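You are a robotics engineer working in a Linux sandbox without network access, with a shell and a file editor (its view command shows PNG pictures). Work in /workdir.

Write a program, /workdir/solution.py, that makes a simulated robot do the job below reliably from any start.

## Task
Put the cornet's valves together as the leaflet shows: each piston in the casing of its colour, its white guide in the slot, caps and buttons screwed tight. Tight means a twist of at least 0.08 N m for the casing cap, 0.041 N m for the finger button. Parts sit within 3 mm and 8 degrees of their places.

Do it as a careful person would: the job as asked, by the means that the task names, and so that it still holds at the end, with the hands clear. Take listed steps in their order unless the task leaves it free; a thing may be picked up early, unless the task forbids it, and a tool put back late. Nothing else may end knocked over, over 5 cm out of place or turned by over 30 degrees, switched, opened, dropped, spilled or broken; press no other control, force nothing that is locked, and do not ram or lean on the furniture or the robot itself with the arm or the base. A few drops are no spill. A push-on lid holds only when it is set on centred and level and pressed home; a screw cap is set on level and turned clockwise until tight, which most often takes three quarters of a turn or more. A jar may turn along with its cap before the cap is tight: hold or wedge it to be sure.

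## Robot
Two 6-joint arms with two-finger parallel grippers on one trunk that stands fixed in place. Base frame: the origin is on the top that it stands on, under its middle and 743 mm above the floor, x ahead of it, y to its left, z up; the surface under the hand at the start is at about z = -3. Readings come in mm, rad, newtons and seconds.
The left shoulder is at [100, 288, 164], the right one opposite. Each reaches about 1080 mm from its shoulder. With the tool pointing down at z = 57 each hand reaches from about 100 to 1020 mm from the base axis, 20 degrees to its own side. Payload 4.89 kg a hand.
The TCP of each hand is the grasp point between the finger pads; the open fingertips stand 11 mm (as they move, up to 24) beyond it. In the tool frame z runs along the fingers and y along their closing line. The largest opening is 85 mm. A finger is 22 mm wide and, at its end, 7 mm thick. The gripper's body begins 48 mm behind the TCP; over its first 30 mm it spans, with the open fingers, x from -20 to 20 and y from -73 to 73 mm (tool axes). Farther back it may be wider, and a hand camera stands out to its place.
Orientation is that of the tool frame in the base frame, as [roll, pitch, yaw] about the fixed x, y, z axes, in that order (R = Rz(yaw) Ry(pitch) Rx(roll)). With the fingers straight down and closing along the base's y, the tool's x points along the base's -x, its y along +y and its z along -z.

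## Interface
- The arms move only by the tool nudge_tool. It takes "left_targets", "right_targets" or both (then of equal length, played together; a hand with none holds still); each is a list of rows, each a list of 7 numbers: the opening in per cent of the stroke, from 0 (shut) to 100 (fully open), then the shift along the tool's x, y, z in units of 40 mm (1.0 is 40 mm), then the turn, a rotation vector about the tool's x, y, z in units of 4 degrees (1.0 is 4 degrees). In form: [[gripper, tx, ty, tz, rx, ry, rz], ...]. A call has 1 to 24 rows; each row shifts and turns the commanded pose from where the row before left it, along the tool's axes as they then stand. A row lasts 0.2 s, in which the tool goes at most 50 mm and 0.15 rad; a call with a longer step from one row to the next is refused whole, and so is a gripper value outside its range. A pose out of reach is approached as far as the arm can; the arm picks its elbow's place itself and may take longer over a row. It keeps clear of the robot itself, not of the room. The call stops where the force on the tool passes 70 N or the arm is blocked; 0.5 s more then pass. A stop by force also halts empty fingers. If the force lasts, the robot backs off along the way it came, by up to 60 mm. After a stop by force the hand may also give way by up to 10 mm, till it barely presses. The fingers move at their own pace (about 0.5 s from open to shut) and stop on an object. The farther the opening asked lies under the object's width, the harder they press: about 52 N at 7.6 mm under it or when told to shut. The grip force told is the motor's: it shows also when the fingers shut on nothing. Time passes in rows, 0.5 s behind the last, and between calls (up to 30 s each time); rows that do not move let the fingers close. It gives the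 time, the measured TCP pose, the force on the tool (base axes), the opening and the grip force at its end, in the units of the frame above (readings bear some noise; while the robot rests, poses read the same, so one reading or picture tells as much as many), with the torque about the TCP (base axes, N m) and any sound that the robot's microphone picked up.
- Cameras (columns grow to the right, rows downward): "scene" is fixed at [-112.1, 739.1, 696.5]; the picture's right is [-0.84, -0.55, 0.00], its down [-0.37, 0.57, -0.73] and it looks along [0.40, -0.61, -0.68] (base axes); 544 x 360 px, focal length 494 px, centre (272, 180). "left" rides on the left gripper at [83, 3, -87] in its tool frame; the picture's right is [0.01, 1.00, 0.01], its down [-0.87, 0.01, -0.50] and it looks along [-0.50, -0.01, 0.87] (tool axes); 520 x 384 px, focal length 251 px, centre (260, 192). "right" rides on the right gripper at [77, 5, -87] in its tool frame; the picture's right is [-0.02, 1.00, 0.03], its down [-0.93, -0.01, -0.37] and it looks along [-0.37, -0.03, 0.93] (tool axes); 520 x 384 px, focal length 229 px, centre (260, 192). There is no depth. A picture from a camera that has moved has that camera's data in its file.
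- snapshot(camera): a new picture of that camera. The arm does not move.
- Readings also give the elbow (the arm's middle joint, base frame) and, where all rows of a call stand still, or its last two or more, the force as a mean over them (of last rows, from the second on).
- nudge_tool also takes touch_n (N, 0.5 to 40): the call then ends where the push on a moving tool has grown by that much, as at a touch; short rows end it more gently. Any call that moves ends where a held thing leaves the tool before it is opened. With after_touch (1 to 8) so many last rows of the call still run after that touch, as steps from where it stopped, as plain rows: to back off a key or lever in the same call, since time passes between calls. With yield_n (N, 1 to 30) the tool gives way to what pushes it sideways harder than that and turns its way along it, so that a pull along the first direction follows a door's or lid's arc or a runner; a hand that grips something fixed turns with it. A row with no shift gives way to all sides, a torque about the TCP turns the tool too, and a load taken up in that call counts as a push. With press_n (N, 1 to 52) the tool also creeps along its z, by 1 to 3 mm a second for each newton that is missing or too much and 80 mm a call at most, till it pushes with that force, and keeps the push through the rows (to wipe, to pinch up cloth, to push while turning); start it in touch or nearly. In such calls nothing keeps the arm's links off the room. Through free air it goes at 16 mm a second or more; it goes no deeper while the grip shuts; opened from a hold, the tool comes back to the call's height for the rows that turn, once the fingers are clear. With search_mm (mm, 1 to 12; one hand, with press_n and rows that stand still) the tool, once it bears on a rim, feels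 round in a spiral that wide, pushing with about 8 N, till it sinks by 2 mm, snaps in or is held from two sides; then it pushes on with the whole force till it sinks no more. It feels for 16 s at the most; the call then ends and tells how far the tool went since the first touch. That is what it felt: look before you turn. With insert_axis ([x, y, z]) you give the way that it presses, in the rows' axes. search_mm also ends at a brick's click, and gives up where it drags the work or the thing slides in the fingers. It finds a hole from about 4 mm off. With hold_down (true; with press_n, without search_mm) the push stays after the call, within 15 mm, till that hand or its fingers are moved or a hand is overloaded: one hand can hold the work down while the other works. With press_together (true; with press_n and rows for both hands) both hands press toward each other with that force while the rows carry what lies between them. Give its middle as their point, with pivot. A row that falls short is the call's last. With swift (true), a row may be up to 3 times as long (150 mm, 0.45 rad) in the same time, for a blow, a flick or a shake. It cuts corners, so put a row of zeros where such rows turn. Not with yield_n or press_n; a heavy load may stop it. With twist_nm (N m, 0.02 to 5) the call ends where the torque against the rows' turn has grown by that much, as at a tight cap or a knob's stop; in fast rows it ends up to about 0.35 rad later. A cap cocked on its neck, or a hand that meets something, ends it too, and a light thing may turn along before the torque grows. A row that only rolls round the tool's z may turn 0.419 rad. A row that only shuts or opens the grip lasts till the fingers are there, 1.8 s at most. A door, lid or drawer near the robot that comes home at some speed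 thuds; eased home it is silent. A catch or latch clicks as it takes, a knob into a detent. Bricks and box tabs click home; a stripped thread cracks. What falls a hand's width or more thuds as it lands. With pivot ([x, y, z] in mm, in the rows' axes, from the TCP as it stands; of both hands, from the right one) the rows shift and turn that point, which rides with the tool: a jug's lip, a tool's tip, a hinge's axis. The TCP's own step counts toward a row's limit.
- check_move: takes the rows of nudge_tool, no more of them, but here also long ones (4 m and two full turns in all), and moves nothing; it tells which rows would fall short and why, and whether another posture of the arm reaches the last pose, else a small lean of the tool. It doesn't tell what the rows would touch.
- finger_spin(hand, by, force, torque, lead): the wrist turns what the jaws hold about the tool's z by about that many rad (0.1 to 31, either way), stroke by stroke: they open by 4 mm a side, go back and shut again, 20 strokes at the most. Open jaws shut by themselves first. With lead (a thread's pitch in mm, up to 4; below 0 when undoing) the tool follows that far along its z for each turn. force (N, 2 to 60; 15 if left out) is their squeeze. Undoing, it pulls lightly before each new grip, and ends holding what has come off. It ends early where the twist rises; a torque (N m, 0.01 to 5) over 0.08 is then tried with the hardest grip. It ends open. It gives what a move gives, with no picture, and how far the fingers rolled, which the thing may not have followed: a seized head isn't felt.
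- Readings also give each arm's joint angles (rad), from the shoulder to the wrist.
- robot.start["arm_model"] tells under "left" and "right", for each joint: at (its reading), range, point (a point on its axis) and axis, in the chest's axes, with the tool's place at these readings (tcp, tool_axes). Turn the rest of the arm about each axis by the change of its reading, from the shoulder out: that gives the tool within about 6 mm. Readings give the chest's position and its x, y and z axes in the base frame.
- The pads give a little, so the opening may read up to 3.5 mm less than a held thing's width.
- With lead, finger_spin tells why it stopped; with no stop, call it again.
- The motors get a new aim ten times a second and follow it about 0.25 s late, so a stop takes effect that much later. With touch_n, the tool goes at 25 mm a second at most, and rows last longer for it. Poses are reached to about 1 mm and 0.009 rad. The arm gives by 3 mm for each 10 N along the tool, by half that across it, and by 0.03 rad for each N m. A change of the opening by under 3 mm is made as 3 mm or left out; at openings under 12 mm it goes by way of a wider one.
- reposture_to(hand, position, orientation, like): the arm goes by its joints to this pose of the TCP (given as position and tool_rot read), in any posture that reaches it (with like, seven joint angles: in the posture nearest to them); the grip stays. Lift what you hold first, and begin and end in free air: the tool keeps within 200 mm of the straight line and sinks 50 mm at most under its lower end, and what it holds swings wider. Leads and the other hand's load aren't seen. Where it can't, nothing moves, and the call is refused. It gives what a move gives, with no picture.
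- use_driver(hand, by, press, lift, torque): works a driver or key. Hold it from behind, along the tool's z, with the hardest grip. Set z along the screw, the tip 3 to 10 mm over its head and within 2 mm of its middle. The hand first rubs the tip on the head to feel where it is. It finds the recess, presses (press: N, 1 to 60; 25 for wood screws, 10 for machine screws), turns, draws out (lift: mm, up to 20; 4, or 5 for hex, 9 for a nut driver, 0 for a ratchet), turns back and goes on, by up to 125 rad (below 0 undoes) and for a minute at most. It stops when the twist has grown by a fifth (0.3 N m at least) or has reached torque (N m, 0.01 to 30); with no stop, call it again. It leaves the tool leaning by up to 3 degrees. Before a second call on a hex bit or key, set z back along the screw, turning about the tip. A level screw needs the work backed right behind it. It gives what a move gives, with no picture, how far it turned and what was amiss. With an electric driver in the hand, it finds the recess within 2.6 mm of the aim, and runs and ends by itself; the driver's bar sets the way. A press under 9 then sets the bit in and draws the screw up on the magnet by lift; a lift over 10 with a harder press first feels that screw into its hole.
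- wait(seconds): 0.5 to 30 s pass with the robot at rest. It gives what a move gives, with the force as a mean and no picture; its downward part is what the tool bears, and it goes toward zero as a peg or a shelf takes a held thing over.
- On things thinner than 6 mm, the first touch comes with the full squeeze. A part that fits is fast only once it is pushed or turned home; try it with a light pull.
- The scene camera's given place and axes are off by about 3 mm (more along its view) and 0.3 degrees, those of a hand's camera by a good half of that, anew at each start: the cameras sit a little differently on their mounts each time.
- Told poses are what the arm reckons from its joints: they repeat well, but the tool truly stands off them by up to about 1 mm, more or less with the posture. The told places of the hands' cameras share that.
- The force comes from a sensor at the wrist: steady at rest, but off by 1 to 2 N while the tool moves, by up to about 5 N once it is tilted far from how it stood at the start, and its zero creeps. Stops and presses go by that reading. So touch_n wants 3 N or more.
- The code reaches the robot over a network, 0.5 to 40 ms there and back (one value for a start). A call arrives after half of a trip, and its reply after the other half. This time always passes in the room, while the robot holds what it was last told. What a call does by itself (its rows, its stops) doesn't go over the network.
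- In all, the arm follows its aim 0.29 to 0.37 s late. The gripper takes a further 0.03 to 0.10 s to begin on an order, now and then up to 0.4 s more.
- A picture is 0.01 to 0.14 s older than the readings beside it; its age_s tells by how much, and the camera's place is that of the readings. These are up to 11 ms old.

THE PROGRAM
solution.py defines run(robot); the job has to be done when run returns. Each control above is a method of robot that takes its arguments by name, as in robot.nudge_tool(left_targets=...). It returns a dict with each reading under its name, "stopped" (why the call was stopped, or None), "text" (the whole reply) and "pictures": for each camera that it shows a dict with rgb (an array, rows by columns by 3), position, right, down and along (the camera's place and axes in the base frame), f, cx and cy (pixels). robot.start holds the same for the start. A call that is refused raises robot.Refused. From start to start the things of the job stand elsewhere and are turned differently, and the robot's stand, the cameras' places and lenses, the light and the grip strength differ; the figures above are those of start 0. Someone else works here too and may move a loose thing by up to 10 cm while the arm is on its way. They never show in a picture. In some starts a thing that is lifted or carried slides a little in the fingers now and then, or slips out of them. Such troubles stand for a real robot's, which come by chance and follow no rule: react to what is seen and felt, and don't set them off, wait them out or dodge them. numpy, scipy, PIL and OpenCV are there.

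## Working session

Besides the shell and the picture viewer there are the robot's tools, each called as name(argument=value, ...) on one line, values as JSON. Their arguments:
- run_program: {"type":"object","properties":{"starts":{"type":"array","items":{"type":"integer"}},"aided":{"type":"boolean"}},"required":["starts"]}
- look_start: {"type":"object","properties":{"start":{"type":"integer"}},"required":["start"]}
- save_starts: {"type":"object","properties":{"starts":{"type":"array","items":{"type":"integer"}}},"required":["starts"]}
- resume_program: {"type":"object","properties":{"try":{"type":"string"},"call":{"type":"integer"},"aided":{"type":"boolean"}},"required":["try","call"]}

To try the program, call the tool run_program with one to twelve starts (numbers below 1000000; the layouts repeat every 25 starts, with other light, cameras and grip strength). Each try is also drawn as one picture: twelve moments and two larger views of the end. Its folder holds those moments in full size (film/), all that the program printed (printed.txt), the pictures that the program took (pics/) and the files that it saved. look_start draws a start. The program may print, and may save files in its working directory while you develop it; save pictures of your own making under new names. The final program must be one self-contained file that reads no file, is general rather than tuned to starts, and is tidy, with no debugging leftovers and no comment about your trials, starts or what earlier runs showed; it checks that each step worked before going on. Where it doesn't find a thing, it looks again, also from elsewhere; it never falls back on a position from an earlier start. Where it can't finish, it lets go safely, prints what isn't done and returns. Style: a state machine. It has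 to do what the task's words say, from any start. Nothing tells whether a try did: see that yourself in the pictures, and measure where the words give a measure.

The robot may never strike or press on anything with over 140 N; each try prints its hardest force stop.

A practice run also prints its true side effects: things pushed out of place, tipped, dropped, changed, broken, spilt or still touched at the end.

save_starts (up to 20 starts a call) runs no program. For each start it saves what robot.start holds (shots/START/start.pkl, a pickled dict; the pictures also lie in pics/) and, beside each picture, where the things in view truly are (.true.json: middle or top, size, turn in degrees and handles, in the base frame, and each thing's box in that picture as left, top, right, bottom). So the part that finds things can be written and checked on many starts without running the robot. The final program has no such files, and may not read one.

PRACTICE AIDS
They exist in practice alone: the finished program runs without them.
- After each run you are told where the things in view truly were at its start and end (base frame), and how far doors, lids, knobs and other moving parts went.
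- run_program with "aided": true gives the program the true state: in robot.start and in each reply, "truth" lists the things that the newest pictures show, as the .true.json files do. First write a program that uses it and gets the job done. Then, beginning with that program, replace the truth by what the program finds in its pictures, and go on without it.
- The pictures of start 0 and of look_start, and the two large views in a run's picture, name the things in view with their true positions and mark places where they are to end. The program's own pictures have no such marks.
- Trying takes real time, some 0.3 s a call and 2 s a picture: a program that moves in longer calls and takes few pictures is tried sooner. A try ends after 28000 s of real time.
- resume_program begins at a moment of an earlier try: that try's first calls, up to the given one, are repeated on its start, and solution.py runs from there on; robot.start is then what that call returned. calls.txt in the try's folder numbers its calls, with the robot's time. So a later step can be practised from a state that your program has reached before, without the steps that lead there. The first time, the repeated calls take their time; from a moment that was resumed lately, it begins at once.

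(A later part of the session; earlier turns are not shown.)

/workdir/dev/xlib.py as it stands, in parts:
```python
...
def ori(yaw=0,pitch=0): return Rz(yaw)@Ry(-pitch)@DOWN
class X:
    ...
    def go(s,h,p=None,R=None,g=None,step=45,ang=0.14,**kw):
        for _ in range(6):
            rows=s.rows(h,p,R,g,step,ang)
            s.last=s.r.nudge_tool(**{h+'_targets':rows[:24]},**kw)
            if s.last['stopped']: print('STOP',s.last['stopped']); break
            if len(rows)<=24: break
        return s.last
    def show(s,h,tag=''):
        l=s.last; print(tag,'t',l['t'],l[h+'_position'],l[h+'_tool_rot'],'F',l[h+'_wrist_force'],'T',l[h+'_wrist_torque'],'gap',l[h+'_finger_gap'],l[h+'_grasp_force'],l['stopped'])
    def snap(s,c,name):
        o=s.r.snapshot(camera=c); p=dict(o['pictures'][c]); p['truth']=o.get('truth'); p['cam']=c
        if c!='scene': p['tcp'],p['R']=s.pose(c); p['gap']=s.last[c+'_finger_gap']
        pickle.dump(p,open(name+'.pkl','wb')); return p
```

View /workdir/dev/m.png

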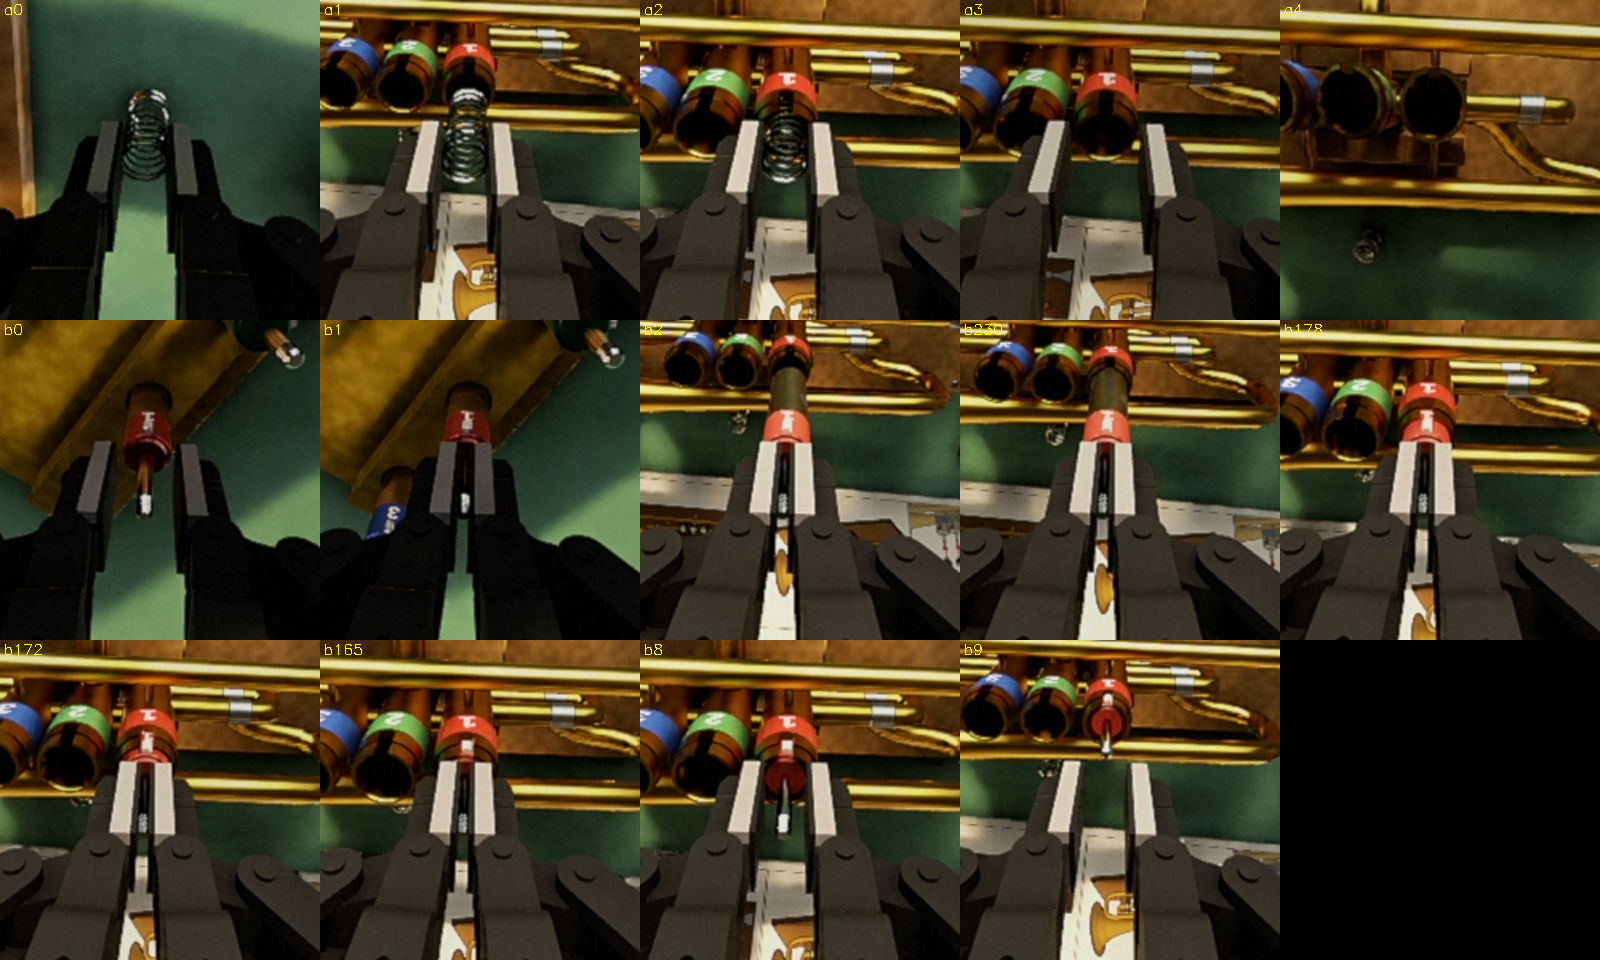

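```bash
cd /workdir && cat dev/xlib.py && cat dev/e1.py
```

```text
import numpy as np, cv2, pickle, math
from scipy.spatial.transform import Rotation as Rot
DOWN=np.diag([-1.,1.,-1.])
def Rz(d): return Rot.from_euler('z',d,degrees=True).as_matrix()
def Ry(d): return Rot.from_euler('y',d,degrees=True).as_matrix()
def Rx(d): return Rot.from_euler('x',d,degrees=True).as_matrix()
def ori(yaw=0,pitch=0): return Rz(yaw)@Ry(-pitch)@DOWN
class X:
    def __init__(s,robot):
        s.r=robot; s.last=robot.start; s.grip={h:min(100,robot.start[h+'_finger_gap']/0.85) for h in('left','right')}; s.n=0
    def pose(s,h): return np.array(s.last[h+'_position']),Rot.from_euler('xyz',s.last[h+'_tool_rot']).as_matrix()
    def rows(s,h,p,R,g=None,step=45,ang=0.14):
        p0,R0=s.pose(h); p=p0 if p is None else np.array(p,float); R=R0 if R is None else R
        if g is not None: s.grip[h]=min(100,g/0.85)
        rv=Rot.from_matrix(R0.T@R).as_rotvec()
        n=max(1,math.ceil(np.linalg.norm(p-p0)/step),math.ceil(np.linalg.norm(rv)/ang))
        out=[]
        for i in range(n):
            Ri=R0@Rot.from_rotvec(rv*i/n).as_matrix()
            out.append([s.grip[h],*(Ri.T@(p-p0)/n/40),*(np.degrees(rv/n)/4)])
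        return [[float(v) for v in r] for r in out]
    def go(s,h,p=None,R=None,g=None,step=45,ang=0.14,**kw):
        for _ in range(6):
            rows=s.rows(h,p,R,g,step,ang)
            s.last=s.r.nudge_tool(**{h+'_targets':rows[:24]},**kw)
            if s.last['stopped']: print('STOP',s.last['stopped']); break
            if len(rows)<=24: break
        return s.last
    def show(s,h,tag=''):
        l=s.last; print(tag,'t',l['t'],l[h+'_position'],l[h+'_tool_rot'],'F',l[h+'_wrist_force'],'T',l[h+'_wrist_torque'],'gap',l[h+'_finger_gap'],l[h+'_grasp_force'],l['stopped'])
    def snap(s,c,name):
        o=s.r.snapshot(camera=c); p=dict(o['pictures'][c]); p['truth']=o.get('truth'); p['cam']=c
        if c!='scene': p['tcp'],p['R']=s.pose(c); p['gap']=s.last[c+'_finger_gap']
        pickle.dump(p,open(name+'.pkl','wb')); return p
def run(robot):
    x=X(robot); h='right'
    def raw(rows,tag='',**kw):
        x.last=robot.nudge_tool(right_targets=[[x.grip[h],*r] for r in rows],**kw); x.show(h,tag)
    x.go('left',[520,420,420],ori())
    x.go(h,[300,-150,300],ori(90)); x.show(h)
    raw([[0]*6],'zero'); raw([[0]*6],'zero')
    for i in range(4): raw([[0,0.2/40,0,0,0,0]],'y.2')
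    for i in range(4): raw([[0,-0.2/40,0,0,0,0]],'y-.2')
    for i in range(2): raw([[0,0,10/40,0,0,0]],'z10')
    for i in range(2): raw([[0,0,-10/40,0,0,0]],'z-10')
    o=robot.check_move(right_targets=[[100,0,-7,0,0,0,0],[100,-3,0,0,0,0,0]]); print({k:v for k,v in o.items() if k!='truth'})
    x.go(h,[141,-39,300],ori(90),g=30)
    x.go(h,[141,-39,45.5],ori(90)); x.show(h)
    x.grip[h]=14/.85; raw([[0]*6],'grip'); x.snap(h,'a0')
    x.go(h,[141,-39,230],ori(90)); x.show(h)
    x.go(h,[257,21.4,200],ori(-4.35)); x.show(h); x.snap(h,'a1')
    x.go(h,[257,21.4,167],ori(-4.35),touch_n=4,step=5); x.show(h); x.snap(h,'a2')
    x.grip[h]=24/.85; raw([[0]*6]*2,'open'); print(x.last['text'][-200:]); x.snap(h,'a3')
    x.go(h,[257,21.4,200],ori(-4.35)); x.go(h,[333,16,200],ori(-4.35)); x.snap(h,'a4')
    x.go(h,[319.3,298,200],ori(30.6),g=20); x.go(h,[319.3,298,105.5],ori(30.6)); x.show(h); x.snap(h,'b0')
    x.grip[h]=0; raw([[0]*6],'grip'); x.snap(h,'b1')
    x.go(h,[319.3,298,150],ori(30.6),step=10); x.show(h)
    x.go(h,[319.3,298,250],ori(30.6)); x.go(h,[257,21.4,250],ori(-4.35)); x.show(h); x.snap(h,'b2')
    for z in (230,190,178,172,168,165):
        x.go(h,[257,21.4,z],ori(-4.35),touch_n=5,step=4); x.show(h); x.snap(h,'b%d'%z)
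        if x.last['stopped']: break
    x.grip[h]=14/.85; raw([[0]*6]*2,'open'); x.snap(h,'b8')
    x.go(h,[257,21.4,215],ori(-4.35)); x.snap(h,'b9')
```

```bash
cd /workdir && cat dev/geo.py dev/kin.py dev/data.py dev/v.py; cat runs/011_start1/printed.txt | tail -60
```

```text
import numpy as np, cv2, pickle
def L(f): return pickle.load(open(f,'rb'))
def A(p): return np.array([p['right'],p['down'],p['along']])
def proj(p,X):
    c=(np.asarray(X,float)-p['position'])@A(p).T
    return c[...,:2]/np.maximum(c[...,2:],1)*p['f']+[p['cx']-.5,p['cy']-.5]
def ray(p,uv):
    d=np.array([(uv[0]-p['cx']+.5)/p['f'],(uv[1]-p['cy']+.5)/p['f'],1])@A(p); return d/np.linalg.norm(d)
def tri(obs):
    M=np.zeros((3,3));b=np.zeros(3)
    for p,uv in obs:
        d=ray(p,uv);Q=np.eye(3)-np.outer(d,d);M+=Q;b+=Q@p['position']
    X=np.linalg.solve(M,b); return X,[np.round(proj(p,X)-uv,1).tolist() for p,uv in obs]
def onz(p,uv,z):
    d=ray(p,uv); return p['position']+d*(z-p['position'][2])/d[2]
def ortho(p,O,eu,ev,ur,vr,res,grid=10,gamma=0.7):
    u=np.arange(ur[0],ur[1],res);v=np.arange(vr[1],vr[0],-res)
    X=np.asarray(O)+u[None,:,None]*np.asarray(eu)+v[:,None,None]*np.asarray(ev)
    m=proj(p,X).astype(np.float32)
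    im=cv2.remap(np.ascontiguousarray(p['rgb'][:,:,::-1]),m[...,0],m[...,1],cv2.INTER_CUBIC)
    im=(255*(im/255.)**gamma).astype(np.uint8)
    if grid:
        o=im.copy()
        for a in np.arange(np.ceil(ur[0]/grid)*grid,ur[1],grid):
            x=int(round((a-ur[0])/res)); cv2.line(o,(x,0),(x,9999),(255,255,0) if a%(5*grid) else (0,0,255))
        for a in np.arange(np.ceil(vr[0]/grid)*grid,vr[1],grid):
            y=int(round((vr[1]-a)/res)); cv2.line(o,(0,y),(9999,y),(255,255,0) if a%(5*grid) else (0,0,255))
        im=cv2.addWeighted(im,0.75,o,0.25,0)
        for a in np.arange(np.ceil(ur[0]/grid/2)*grid*2,ur[1],2*grid): cv2.putText(im,'%d'%a,(int((a-ur[0])/res)-8,10),0,0.35,(255,255,255))
        for a in np.arange(np.ceil(vr[0]/grid/2)*grid*2,vr[1],2*grid): cv2.putText(im,'%d'%a,(0,int((vr[1]-a)/res)+4),0,0.35,(255,255,255))
    return im
def fix(p,q):
    from scipy.spatial.transform import Rotation as Rot
    p=dict(p); M=Rot.from_rotvec(np.radians(q[3:6])).as_matrix().T@A(p); p['right'],p['down'],p['along']=M; p['position']=p['position']+p['R']@q[:3]; return p
def tile(ims,cols,name='/workdir/dev/m.png'):
    H=max(i.shape[0] for i in ims);W=max(i.shape[1] for i in ims)
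    out=np.zeros((-(-len(ims)//cols)*H,cols*W,3),np.uint8)
    for k,i in enumerate(ims): out[k//cols*H:k//cols*H+i.shape[0],k%cols*W:k%cols*W+i.shape[1]]=i if i.ndim==3 else i[...,None]
    cv2.imwrite(name,out)
import numpy as np, math
Z=np.array([0,0,1.])
def ik(h,p,R):
    s=1 if h=='left' else -1
    B=np.array([60,420*s,164.]); zt=R[:,2]; C=p-242*zt; r=C-B; rho=math.hypot(r[0],r[1])
    b=math.atan2(r[1],r[0])+s*math.asin(134/rho)
    u=np.array([math.cos(b),math.sin(b),0]); n=-s*np.cross(Z,u)
    d=s*np.cross(n,zt); d/=np.linalg.norm(d)
    W=C-100*d-B; a,c=W@u,W[2]; L=math.hypot(a,c)
    q4=math.acos((L*L-425**2-392**2)/(2*425*392)); q2=math.atan2(a,c)-math.atan2(392*math.sin(q4),425+392*math.cos(q4))
    q5=q2+q4-math.atan2(-d[2],d@u)
    q6=math.acos(zt@n)
    q7=-s*math.atan2(np.cross(-d,R[:,0])@zt,-d@R[:,0])
    return np.array([-s*b,q2,0,q4,q5,q6,q7])
if __name__=='__main__':
    import pickle
    from scipy.spatial.transform import Rotation as Rot
    for st in (0,1,5):
        d=pickle.load(open(f'shots/{st}/start.pkl','rb'))
        for h in('left','right'):
            print(np.round(ik(h,np.array(d[h+'_position']),Rot.from_euler('xyz',d[h+'_tool_rot']).as_matrix()),3),d[h+'_joint angles'])
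    for k in 'p0 p1 p2 p3 p4 p5 p6 s0'.split():
        p=pickle.load(open(f'runs/005_start0/{k}.pkl','rb')); print(k,p['tcp'],np.round(ik('left',p['tcp'],p['R']),3))
    print([ (d['left_joint angles'][0],d['right_joint angles'][0]) for d in [pickle.load(open(f'shots/{st}/start.pkl','rb')) for st in range(25)]])
import pickle,glob,json,numpy as np,os
def rdir(s): return (glob.glob(f'/workdir/runs/00[789]_start{s}'))[0]
def pics(s):
    return {os.path.basename(f)[:-4]:pickle.load(open(f,'rb')) for f in sorted(glob.glob(rdir(s)+'/*.pkl'))}
def truth(s):
    th={}
    for c in ['scene','left','right']:
        for t in json.load(open(f'/workdir/shots/{s%25}/pics/000_{c}.true.json'))['things']:
            if s<25: th[(t['name'],tuple(t['centre']))]=t
    for p in pics(s).values():
        for t in p['truth']: th[(t['name'],tuple(t['centre']))]=t
    return [th[k] for k in sorted(th)]
if __name__=='__main__':
    for s in list(range(25))+[28]:
        T=truth(s); o=f'{s}:'
        for n in('valve spring','casing cap','finger button'):
            o+=' | '+n.split()[1][0].upper()+' '+' '.join('(%d,%d,%d)'%(*t['centre'][:2],t['foot_top_z'][0])+('T%d'%t['tilt'] if t['tilt'] else '') for t in T if t['name']==n)
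        print(o)
import sys,pickle,cv2,numpy as np,glob
# v.py scale cols files...
sc=float(sys.argv[1]); cols=int(sys.argv[2]); ims=[]
for f in sys.argv[3:]:
    crop=None
    if '@' in f: f,c=f.split('@'); crop=list(map(int,c.split(',')))
    im=pickle.load(open(f,'rb'))['rgb'][:,:,::-1] if f.endswith('pkl') else cv2.imread(f)
    if crop: im=im[crop[1]:crop[1]+crop[3],crop[0]:crop[0]+crop[2]]
    im=cv2.resize(im,None,fx=sc,fy=sc,interpolation=cv2.INTER_CUBIC if sc>1 else cv2.INTER_AREA)
    cv2.putText(im,f.split('/')[-1][:-4],(3,14),0,0.5,(0,255,255),1); ims.append(im)
H=max(i.shape[0] for i in ims);W=max(i.shape[1] for i in ims)
rows=-(-len(ims)//cols); out=np.zeros((rows*H,cols*W,3),np.uint8)
for k,i in enumerate(ims): out[k//cols*H:k//cols*H+i.shape[0],k%cols*W:k%cols*W+i.shape[1]]=i
cv2.imwrite('/workdir/dev/m.png',out)
 t 5.3 [299.3, -150.4, 299.3] [3.14, 0.0, -1.567] F [-0.1, 0.6, -0.3] T [-0.06, -0.05, 0.02] gap 85.1 0.1 None
zero t 6.1 [299.6, -150.8, 299.5] [3.138, 0.004, -1.571] F [-0.2, 0.5, -0.4] T [-0.05, -0.07, 0.02] gap 85.1 0.1 None
zero t 7.0 [299.6, -150.8, 299.5] [3.138, 0.004, -1.571] F [-0.5, 0.5, -0.3] T [-0.05, -0.09, 0.02] gap 85.1 0.0 None
y.2 t 7.8 [299.6, -150.8, 299.5] [3.138, 0.004, -1.571] F [-0.4, 0.5, -0.4] T [-0.05, -0.09, 0.01] gap 85.1 0.0 None
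y.2 t 8.6 [299.6, -150.8, 299.5] [3.138, 0.004, -1.571] F [-0.4, 0.5, -0.3] T [-0.06, -0.07, 0.01] gap 85.1 0.1 None
y.2 t 9.5 [299.6, -150.8, 299.5] [3.138, 0.004, -1.571] F [-0.3, 0.6, -0.3] T [-0.07, -0.07, 0.01] gap 85.1 0.0 None
y.2 t 10.3 [299.6, -150.8, 299.5] [3.138, 0.004, -1.571] F [-0.2, 0.3, -0.3] T [-0.03, -0.06, 0.01] gap 85.1 0.1 None
y-.2 t 11.1 [299.6, -150.8, 299.5] [3.138, 0.004, -1.571] F [-0.3, 0.3, -0.3] T [-0.03, -0.07, 0.02] gap 85.1 0.1 None
y-.2 t 12.0 [299.6, -150.8, 299.5] [3.138, 0.004, -1.571] F [-0.5, 0.3, -0.3] T [-0.03, -0.1, 0.01] gap 85.1 0.1 None
y-.2 t 12.8 [299.6, -150.8, 299.5] [3.138, 0.004, -1.571] F [-0.2, 0.2, -0.4] T [-0.01, -0.06, 0.01] gap 85.1 0.0 None
y-.2 t 13.7 [299.6, -150.8, 299.5] [3.138, 0.004, -1.571] F [-0.1, 0.4, -0.1] T [-0.05, -0.03, 0.01] gap 85.1 0.1 None
z10 t 14.5 [299.6, -150.6, 289.8] [3.138, 0.002, -1.571] F [-0.3, -0.2, 0.2] T [0.04, -0.07, 0.02] gap 85.1 0.0 None
z10 t 15.3 [299.7, -150.4, 279.9] [3.138, 0.002, -1.571] F [0.1, -0.2, 0.2] T [0.03, -0.01, 0.04] gap 85.1 0.1 None
z-10 t 16.2 [299.7, -150.5, 290.2] [3.138, 0.004, -1.571] F [-0.6, 0.4, -0.6] T [-0.04, -0.11, 0.0] gap 85.1 0.0 None
z-10 t 17.0 [299.8, -150.5, 299.7] [3.138, 0.004, -1.571] F [-0.6, -0.5, -0.7] T [0.08, -0.1, -0.02] gap 85.1 0.0 None
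{'stopped': None, 'text': 'every row is in reach', 'every row is in reach': '', 'pictures': {}}
 t 20.7 [140.7, -38.7, 45.1] [-3.14, 0.0, -1.573] F [0.0, 0.5, 0.0] T [-0.05, -0.02, 0.02] gap 30.4 0.1 None
grip t 22.4 [140.7, -38.6, 45.0] [-3.14, 0.0, -1.573] F [0.4, 0.6, 0.2] T [-0.07, 0.03, 0.02] gap 15.7 15.3 None
 t 24.0 [141.7, -39.8, 230.0] [3.136, 0.0, -1.564] F [0.1, -0.7, -0.8] T [0.09, 0.0, -0.01] gap 15.7 15.2 None
 t 27.1 [258.0, 21.2, 199.8] [3.142, 0.0, 3.065] F [-0.8, -0.4, 0.1] T [0.04, -0.14, 0.01] gap 15.7 15.2 None
 t 29.1 [257.2, 21.4, 167.3] [-3.141, 0.0, 3.068] F [-0.7, -0.5, 0.3] T [0.07, -0.11, 0.01] gap 15.7 15.6 None
open t 30.4 [257.2, 21.4, 167.2] [-3.141, 0.0, 3.068] F [-0.6, -0.3, 0.3] T [0.03, -0.09, 0.01] gap 24.0 0.0 None
w: [64.9, -403.1, 588.7]
right joints allow a turn about the tool's z of: [2.094, -4.014]
chest position: [0.0, -0.0, 164.0]
chest axes: [[1.0, 0.0, 0.0], [0.0, 1.0, 0.0], [0.0, 0.0, 1.0]]
heard: thud
 t 36.0 [320.3, 297.7, 105.7] [3.14, 0.0, -2.607] F [-0.1, -0.5, 0.2] T [0.07, -0.02, 0.02] gap 20.0 0.0 None
grip t 37.2 [320.3, 297.7, 105.8] [3.14, 0.0, -2.607] F [-0.2, -0.4, 1.0] T [0.07, -0.06, 0.02] gap 4.8 86.1 None
 t 38.9 [319.1, 297.6, 150.2] [3.14, 0.0, -2.607] F [-0.2, -0.2, -0.9] T [0.03, -0.05, 0.0] gap 4.8 86.0 None
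 t 42.2 [257.8, 20.9, 248.9] [3.135, 0.002, 3.063] F [-0.4, 0.2, -1.2] T [-0.02, -0.06, 0.0] gap 4.8 86.0 None
 t 43.9 [257.1, 21.8, 231.0] [-3.136, 0.002, 3.065] F [0.2, -0.6, 2.8] T [-0.04, -0.04, 0.01] gap 4.8 85.9 None
 t 46.7 [256.9, 21.6, 190.2] [-3.138, 0.002, 3.065] F [0.4, -1.0, 3.7] T [0.1, -0.08, 0.02] gap 4.8 86.4 None
 t 48.2 [256.9, 21.4, 178.2] [-3.142, 0.004, 3.063] F [-0.3, -3.2, 4.0] T [-0.11, -0.09, 0.02] gap 4.8 86.5 None
 t 49.3 [257.0, 21.2, 171.5] [-3.141, -0.002, 3.072] F [2.8, -2.7, 3.5] T [-0.17, -0.21, 0.0] gap 4.8 86.5 None
 t 50.1 [256.9, 21.4, 168.5] [3.14, 0.004, 3.064] F [1.4, -4.4, 3.5] T [-0.12, -0.22, 0.02] gap 4.8 86.6 None
 t 51.0 [257.3, 21.5, 165.0] [-3.14, 0.0, 3.063] F [2.4, -3.6, 4.8] T [-0.2, -0.14, 0.02] gap 4.8 86.2 None
open t 52.7 [257.3, 21.5, 165.0] [-3.14, 0.0, 3.063] F [-0.2, 0.3, 0.7] T [-0.06, -0.03, 0.03] gap 14.1 0.3 None
```

```bash
cd /workdir && tail -3 runs/011_start1/calls.txt && cat > dev/e2.py <<'EOF'
def run(robot):
    x=X(robot); h='right'
    def raw(rows,tag='',**kw):
        x.last=robot.nudge_tool(right_targets=[[x.grip[h],*r] for r in rows],**kw); x.show(h,tag)
        t=x.last['text']
        if 'heard' in t: print('   ',t[t.index('heard'):])
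    def tr(n,near):
        p=x.snap(h,n)
        for t in p['truth'] or []:
            if np.hypot(t['centre'][0]-near[0],t['centre'][1]-near[1])<15: print('   ',n,t['name'],t['centre'],t.get('yaw'),t.get('tilt'))
    Y=90-4.35; C=[257,21.4]
    x.go(h,[257,21.4,230],ori(Y),g=40)
    x.go(h,[150,-127,230],ori(Y)); x.go(h,[150,-127,40],ori(Y)); tr('c0',(150,-127)); x.go(h,[150,-127,21],ori(Y),step=5); x.show(h)
    x.grip[h]=24/.85; raw([[0]*6],'grip'); tr('c1',(150,-127))
    x.go(h,[150,-127,230],ori(Y)); x.go(h,[*C,210],ori(Y)); x.go(h,[*C,200],ori(Y),step=4); x.show(h); tr('c2',C)
    x.go(h,[*C,180],ori(Y),step=4,touch_n=4); x.show(h); tr('c3',C)
    x.go(h,[*C,155],ori(Y),step=2,touch_n=4); x.show(h); tr('c4',C)
    print(x.last['text'])
    for i in range(14):
        x.grip[h]=33/.85; raw([[0]*6,[0,0,0,0,0,-5.5]]+([[0,0,0,0,0,-5.5]] if i else []),'back')
        x.grip[h]=24/.85; raw([[0]*6],'grip')
        raw([[0,0,0,0,0,1]]*11,'turn',twist_nm=0.12,press_n=4); tr('d%d'%i,C)
        if x.last['stopped']: print(x.last['text']); break
    x.grip[h]=33/.85; raw([[0]*6],'open'); tr('e',C)
EOF
cat dev/xlib.py dev/e2.py > solution.py
```

```text
54 52.7 s snapshot
55 53.8 s nudge_tool
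56 53.8 s snapshot
```

resume_program(try="011_start1", call=56, aided=true)

```text
start 1: the program ran to its end; ended at 151 s after 73 calls; force stops 0; side effects: the hand isn't clear of cornet cap3; picture: runs/012_start1/film.png
truly, at the start (base frame, mm): valve spring middle [171.0, 16.0, 13.0], turned -179.0 degrees; red piston middle [319.0, 298.0, 57.0], turned -59.0 degrees; valve spring middle [347.0, -32.0, 13.0], turned -81.0 degrees; green piston middle [260.0, 303.0, 57.0], turned -144.0 degrees; valve spring middle [141.0, -39.0, 13.0], turned -102.0 degrees; blue piston middle [379.0, 293.0, 57.0], turned -74.0 degrees; casing cap middle [195.0, -252.0, 7.0], turned -129.0 degrees; finger button middle [255.0, -251.0, 10.0], turned 33.0 degrees; casing cap middle [269.0, -392.0, -1.0], turned 178.0 degrees; finger button middle [245.0, -301.0, 10.0], turned -29.0 degrees; casing cap middle [150.0, -127.0, -1.0], turned 86.0 degrees; finger button middle [421.0, -281.0, 2.0], turned 77.0 degrees; leaflet middle [542.0, 27.0, 127.0], turned -99.0 degrees
truly, at the end (base frame, mm): valve spring middle [171.0, 16.0, 13.0], turned -179.0 degrees; red piston middle [256.0, 22.0, 116.0], turned -95.0 degrees; valve spring middle [347.0, -32.0, 13.0], turned -81.0 degrees; green piston middle [260.0, 303.0, 57.0], turned -144.0 degrees; blue piston middle [379.0, 293.0, 57.0], turned -74.0 degrees; casing cap middle [195.0, -252.0, 7.0], turned -129.0 degrees; finger button middle [255.0, -251.0, 10.0], turned 33.0 degrees; casing cap middle [269.0, -392.0, -1.0], turned 178.0 degrees; finger button middle [245.0, -301.0, 10.0], turned -29.0 degrees; casing cap middle [257.0, 21.0, 138.0], turned -172.0 degrees; leaflet middle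 [542.0, 27.0, 127.0], turned -99.0 degrees
25.5 None
turn t 127.1 [257.5, 21.5, 155.3] [-3.141, 0.0, -2.033] F [-1.5, -2.0, 5.2] T [0.1, -0.06, 0.0] gap 27.2 25.8 None
    d9 red piston [256.0, 22.0, 116.0] -95.0 0
    d9 valve spring [257.0, 20.0, 46.0] 160.0 0
    d9 casing cap [257.0, 21.0, 138.0] 4.0 0
back t 129.0 [257.6, 21.6, 152.9] [3.14, 0.0, -1.265] F [-0.3, -0.3, -0.3] T [0.05, -0.06, 0.0] gap 33.3 0.0 None
grip t 130.0 [257.4, 21.5, 153.3] [3.14, 0.0, -1.263] F [0.0, -0.5, -0.4] T [0.05, 0.04, 0.0] gap 26.4 13.7 None
turn t 132.8 [257.6, 21.5, 153.1] [3.14, 0.002, -2.031] F [-0.9, -0.9, 2.9] T [0.01, -0.06, 0.02] gap 26.4 13.3 None
    d10 red piston [256.0, 22.0, 116.0] -95.0 0
    d10 valve spring [257.0, 20.0, 46.0] 160.0 0
    d10 casing cap [257.0, 21.0, 138.0] -40.0 0
back t 134.3 [257.5, 21.2, 151.6] [3.138, 0.002, -1.263] F [0.2, -0.1, 0.1] T [0.03, 0.02, 0.02] gap 32.8 0.1 None
grip t 135.3 [257.4, 21.2, 151.7] [3.138, 0.002, -1.263] F [-0.6, -0.1, -0.2] T [0.0, 0.03, 0.02] gap 27.2 20.9 None
turn t 138.2 [257.4, 21.1, 151.6] [3.136, 0.003, -2.03] F [-1.6, -1.6, 4.7] T [0.05, -0.07, 0.02] gap 26.9 20.5 None
    d11 red piston [256.0, 22.0, 116.0] -95.0 0
    d11 valve spring [257.0, 20.0, 46.0] 160.0 0
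    d11 casing cap [257.0, 21.0, 138.0] -84.0 0
back t 140.1 [257.4, 21.3, 150.2] [-3.14, 0.001, -1.258] F [0.1, -0.2, -0.5] T [0.04, 0.03, 0.01] gap 33.3 0.3 None
grip t 141.1 [257.2, 21.2, 150.2] [-3.142, 0.002, -1.267] F [-0.3, -0.2, -0.1] T [0.02, 0.07, 0.01] gap 26.4 15.8 None
turn t 143.9 [257.3, 21.2, 150.1] [3.141, 0.004, -2.032] F [-1.2, -1.5, 2.4] T [0.14, -0.05, 0.02] gap 26.4 16.0 None
    d12 red piston [256.0, 22.0, 116.0] -95.0 0
    d12 valve spring [257.0, 20.0, 46.0] 160.0 0
    d12 casing cap [257.0, 21.0, 138.0] -128.0 0
back t 145.4 [257.3, 21.2, 148.6] [3.14, 0.004, -1.264] F [-0.2, -0.8, -0.3] T [0.12, -0.04, 0.0] gap 32.8 0.2 None
grip t 146.5 [257.3, 21.2, 148.7] [3.14, 0.004, -1.264] F [-0.3, -0.6, 0.0] T [0.09, -0.04, 0.0] gap 26.9 19.0 None
turn t 149.3 [257.2, 21.2, 148.6] [-3.141, 0.003, -2.035] F [-1.3, -1.2, 5.4] T [0.0, -0.02, 0.03] gap 26.9 19.4 None
    d13 red piston [256.0, 22.0, 116.0] -95.0 0
    d13 valve spring [257.0, 20.0, 46.0] 160.0 0
    d13 casing cap [257.0, 21.0, 138.0] -172.0 0
open t 150.8 [257.2, 21.2, 148.5] [3.14, 0.002, -2.035] F [-0.6, 0.1, -0.2] T [-0.01, -0.08, 0.01] gap 32.8 0.0 None
    e red piston [256.0, 22.0, 116.0] -95.0 0
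    e valve spring [257.0, 20.0, 46.0] 160.0 0
    e casing cap [257.0, 21.0, 138.0] -172.0 0
```

```bash
cd /workdir && grep -v -e "piston" -e "spring" runs/012_start1/printed.txt | head -60 | cut -c1-150; python dev/v.py 1 3 runs/012_start1/{c0,c1,c2,c3,c4,e}.pkl
```

```text
    c0 casing cap [150.0, -127.0, -1.0] 86.0 0
 t 61.6 [148.3, -127.2, 21.9] [-3.119, -0.002, -1.649] F [-12.1, 0.2, 7.9] T [-0.16, -1.43, -0.18] gap 40.3 1.6 None
grip t 62.6 [149.4, -127.3, 22.7] [-3.124, -0.002, -1.651] F [-4.1, 0.1, 4.4] T [-0.1, -0.48, -0.02] gap 27.2 22.4 None
    c1 casing cap [150.0, -127.0, 0.0] 86.0 1
 t 67.3 [256.8, 20.7, 200.4] [-3.135, 0.002, -1.651] F [-0.5, -0.8, 0.0] T [0.12, -0.08, 0.01] gap 27.2 22.2 None
    c2 casing cap [257.0, 21.0, 178.0] 86.0 1
 t 69.1 [257.0, 21.7, 180.4] [3.138, 0.0, -1.642] F [-0.8, 0.0, 0.2] T [0.0, -0.11, 0.02] gap 27.2 22.5 None
    c3 casing cap [257.0, 22.0, 158.0] 86.0 2
STOP stopped in row 9 (right hand): the force on the tool changed by as much as was asked; the commanded pose now lies on the row's line, as far along
 t 71.6 [257.5, 21.6, 166.9] [3.14, 0.0, -1.642] F [0.3, -0.9, 0.0] T [0.08, -0.02, 0.01] gap 27.2 22.4 stopped in row 9 (right hand): the force on th
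    c4 casing cap [257.0, 22.0, 144.0] 86.0 2
t: 71.6
left_position: [519.7, 420.0, 420.5]
left_tool_rot: [-3.141, 0.0, -3.142]
left_wrist_force: [0.3, -0.5, 0.4]
left_wrist_torque: [0.09, 0.03, -0.01]
left_finger_gap: 85.1
left_grasp_force: 0.0
left_joint angles: [-0.297, -0.106, 0.0, 1.482, 1.377, 1.571, -0.297]
left_elbow: [19.0, 400.0, 587.1]
right_position: [257.5, 21.6, 166.9]
right_tool_rot: [3.14, 0.0, -1.642]
right_wrist_force: [0.3, -0.9, 0.0]
right_wrist_torque: [0.08, -0.02, 0.01]
right_finger_gap: 27.2
right_grasp_force: 22.4
right_joint angles: [0.869, 0.038, 0.0, 2.009, 2.046, 1.569, -0.63]
right_elbow: [65.1, -402.9, 589.1]
right joints allow a turn about the tool's z of: [3.665, -2.443]
chest position: [0.0, -0.0, 164.0]
chest axes: [[1.0, 0.0, 0.0], [0.0, 1.0, 0.0], [0.0, 0.0, 1.0]]
stopped in row 9 (right hand): the force on the tool changed by as much as was asked; the commanded pose now lies on the row's line, as far along as t
back t 72.9 [257.4, 21.6, 166.9] [3.138, 0.002, -1.263] F [-0.2, 0.3, 0.2] T [-0.04, -0.04, 0.01] gap 33.3 0.2 None
grip t 73.9 [257.2, 21.4, 167.6] [3.14, 0.0, -1.263] F [-0.8, -0.3, 2.2] T [0.03, -0.13, 0.01] gap 24.3 0.7 None
turn t 76.7 [257.4, 21.4, 167.5] [-3.14, 0.0, -2.032] F [-1.0, -0.9, 3.1] T [0.06, -0.07, 0.04] gap 24.3 0.6 None
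    d0 casing cap [257.0, 21.0, 139.0] 43.0 0
back t 78.2 [257.5, 21.6, 165.9] [3.142, 0.0, -1.26] F [-1.0, 0.2, -0.3] T [-0.03, -0.16, 0.01] gap 33.3 0.1 None
grip t 79.8 [257.2, 21.6, 166.2] [3.14, 0.002, -1.265] F [-1.2, -0.1, 2.5] T [-0.01, -0.1, -0.01] gap 25.6 7.0 stopped in row 1 (right hand): the held
turn t 82.7 [257.4, 21.5, 166.1] [-3.141, 0.002, -2.033] F [-1.0, -0.4, 3.5] T [-0.02, -0.06, 0.01] gap 25.6 6.6 None
    d1 casing cap [257.0, 21.0, 139.0] -1.0 0
back t 84.1 [257.4, 21.7, 165.1] [3.14, 0.002, -1.265] F [-0.7, 0.0, -0.7] T [0.0, -0.12, 0.0] gap 32.8 0.0 None
grip t 85.2 [257.1, 21.7, 165.1] [3.14, 0.002, -1.264] F [-0.8, 0.3, -0.9] T [-0.04, -0.09, 0.0] gap 25.6 12.3 None
turn t 88.0 [257.4, 21.7, 165.0] [3.14, 0.002, -2.035] F [-0.8, -1.0, 3.1] T [0.01, -0.06, 0.03] gap 25.6 12.4 None
    d2 casing cap [257.0, 21.0, 139.0] -46.0 0
back t 89.5 [257.6, 21.7, 163.8] [3.14, 0.001, -1.265] F [-0.4, -0.4, -0.4] T [0.08, -0.07, 0.0] gap 33.3 0.2 None
grip t 90.3 [257.3, 21.8, 163.8] [3.138, 0.001, -1.265] F [-0.8, 0.0, -0.1] T [0.02, -0.1, 0.0] gap 25.6 23.8 None
turn t 93.1 [257.6, 21.7, 163.7] [3.14, 0.003, -2.032] F [-1.6, -1.6, 5.4] T [0.02, -0.1, 0.03] gap 25.6 23.3 None
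    d3 casing cap [257.0, 21.0, 139.0] -91.0 0
back t 95.0 [257.7, 21.7, 162.3] [3.138, 0.004, -1.262] F [-1.0, -0.7, 0.1] T [0.1, -0.14, 0.0] gap 32.8 0.0 None
grip t 96.1 [257.4, 21.6, 162.6] [3.138, 0.004, -1.262] F [-1.3, -1.2, 2.8] T [0.07, -0.07, 0.0] gap 25.6 13.7 None
turn t 98.9 [257.5, 21.5, 162.5] [3.14, 0.003, -2.031] F [-0.7, -0.5, 2.9] T [-0.01, -0.02, 0.0] gap 25.6 13.7 None
    d4 casing cap [257.0, 21.0, 139.0] -134.0 0
back t 100.4 [257.6, 21.3, 161.5] [3.138, 0.003, -1.264] F [-0.3, -0.3, -0.6] T [0.04, -0.06, 0.01] gap 33.3 0.0 None
grip t 101.6 [257.3, 21.3, 161.8] [3.142, 0.0, -1.264] F [-1.0, -0.6, 0.1] T [0.11, -0.03, 0.02] gap 27.2 24.4 None
turn t 104.5 [257.4, 21.3, 161.7] [3.141, 0.002, -2.032] F [-0.3, -0.3, 2.4] T [-0.02, 0.03, 0.02] gap 27.2 23.9 None
    d5 casing cap [257.0, 21.0, 139.0] -179.0 0
back t 105.9 [257.3, 21.2, 160.2] [3.142, 0.002, -1.262] F [0.4, -0.8, -0.1] T [0.1, 0.04, 0.01] gap 32.8 0.1 None
grip t 107.0 [257.3, 21.2, 160.3] [3.14, 0.002, -1.262] F [0.1, -0.7, 0.1] T [0.05, 0.08, 0.01] gap 26.4 16.3 None
turn t 109.8 [257.3, 21.1, 160.2] [3.14, 0.002, -2.035] F [-0.5, -1.8, 5.6] T [0.11, 0.03, 0.04] gap 26.4 16.7 None
    d6 casing cap [257.0, 21.0, 139.0] 137.0 0
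```

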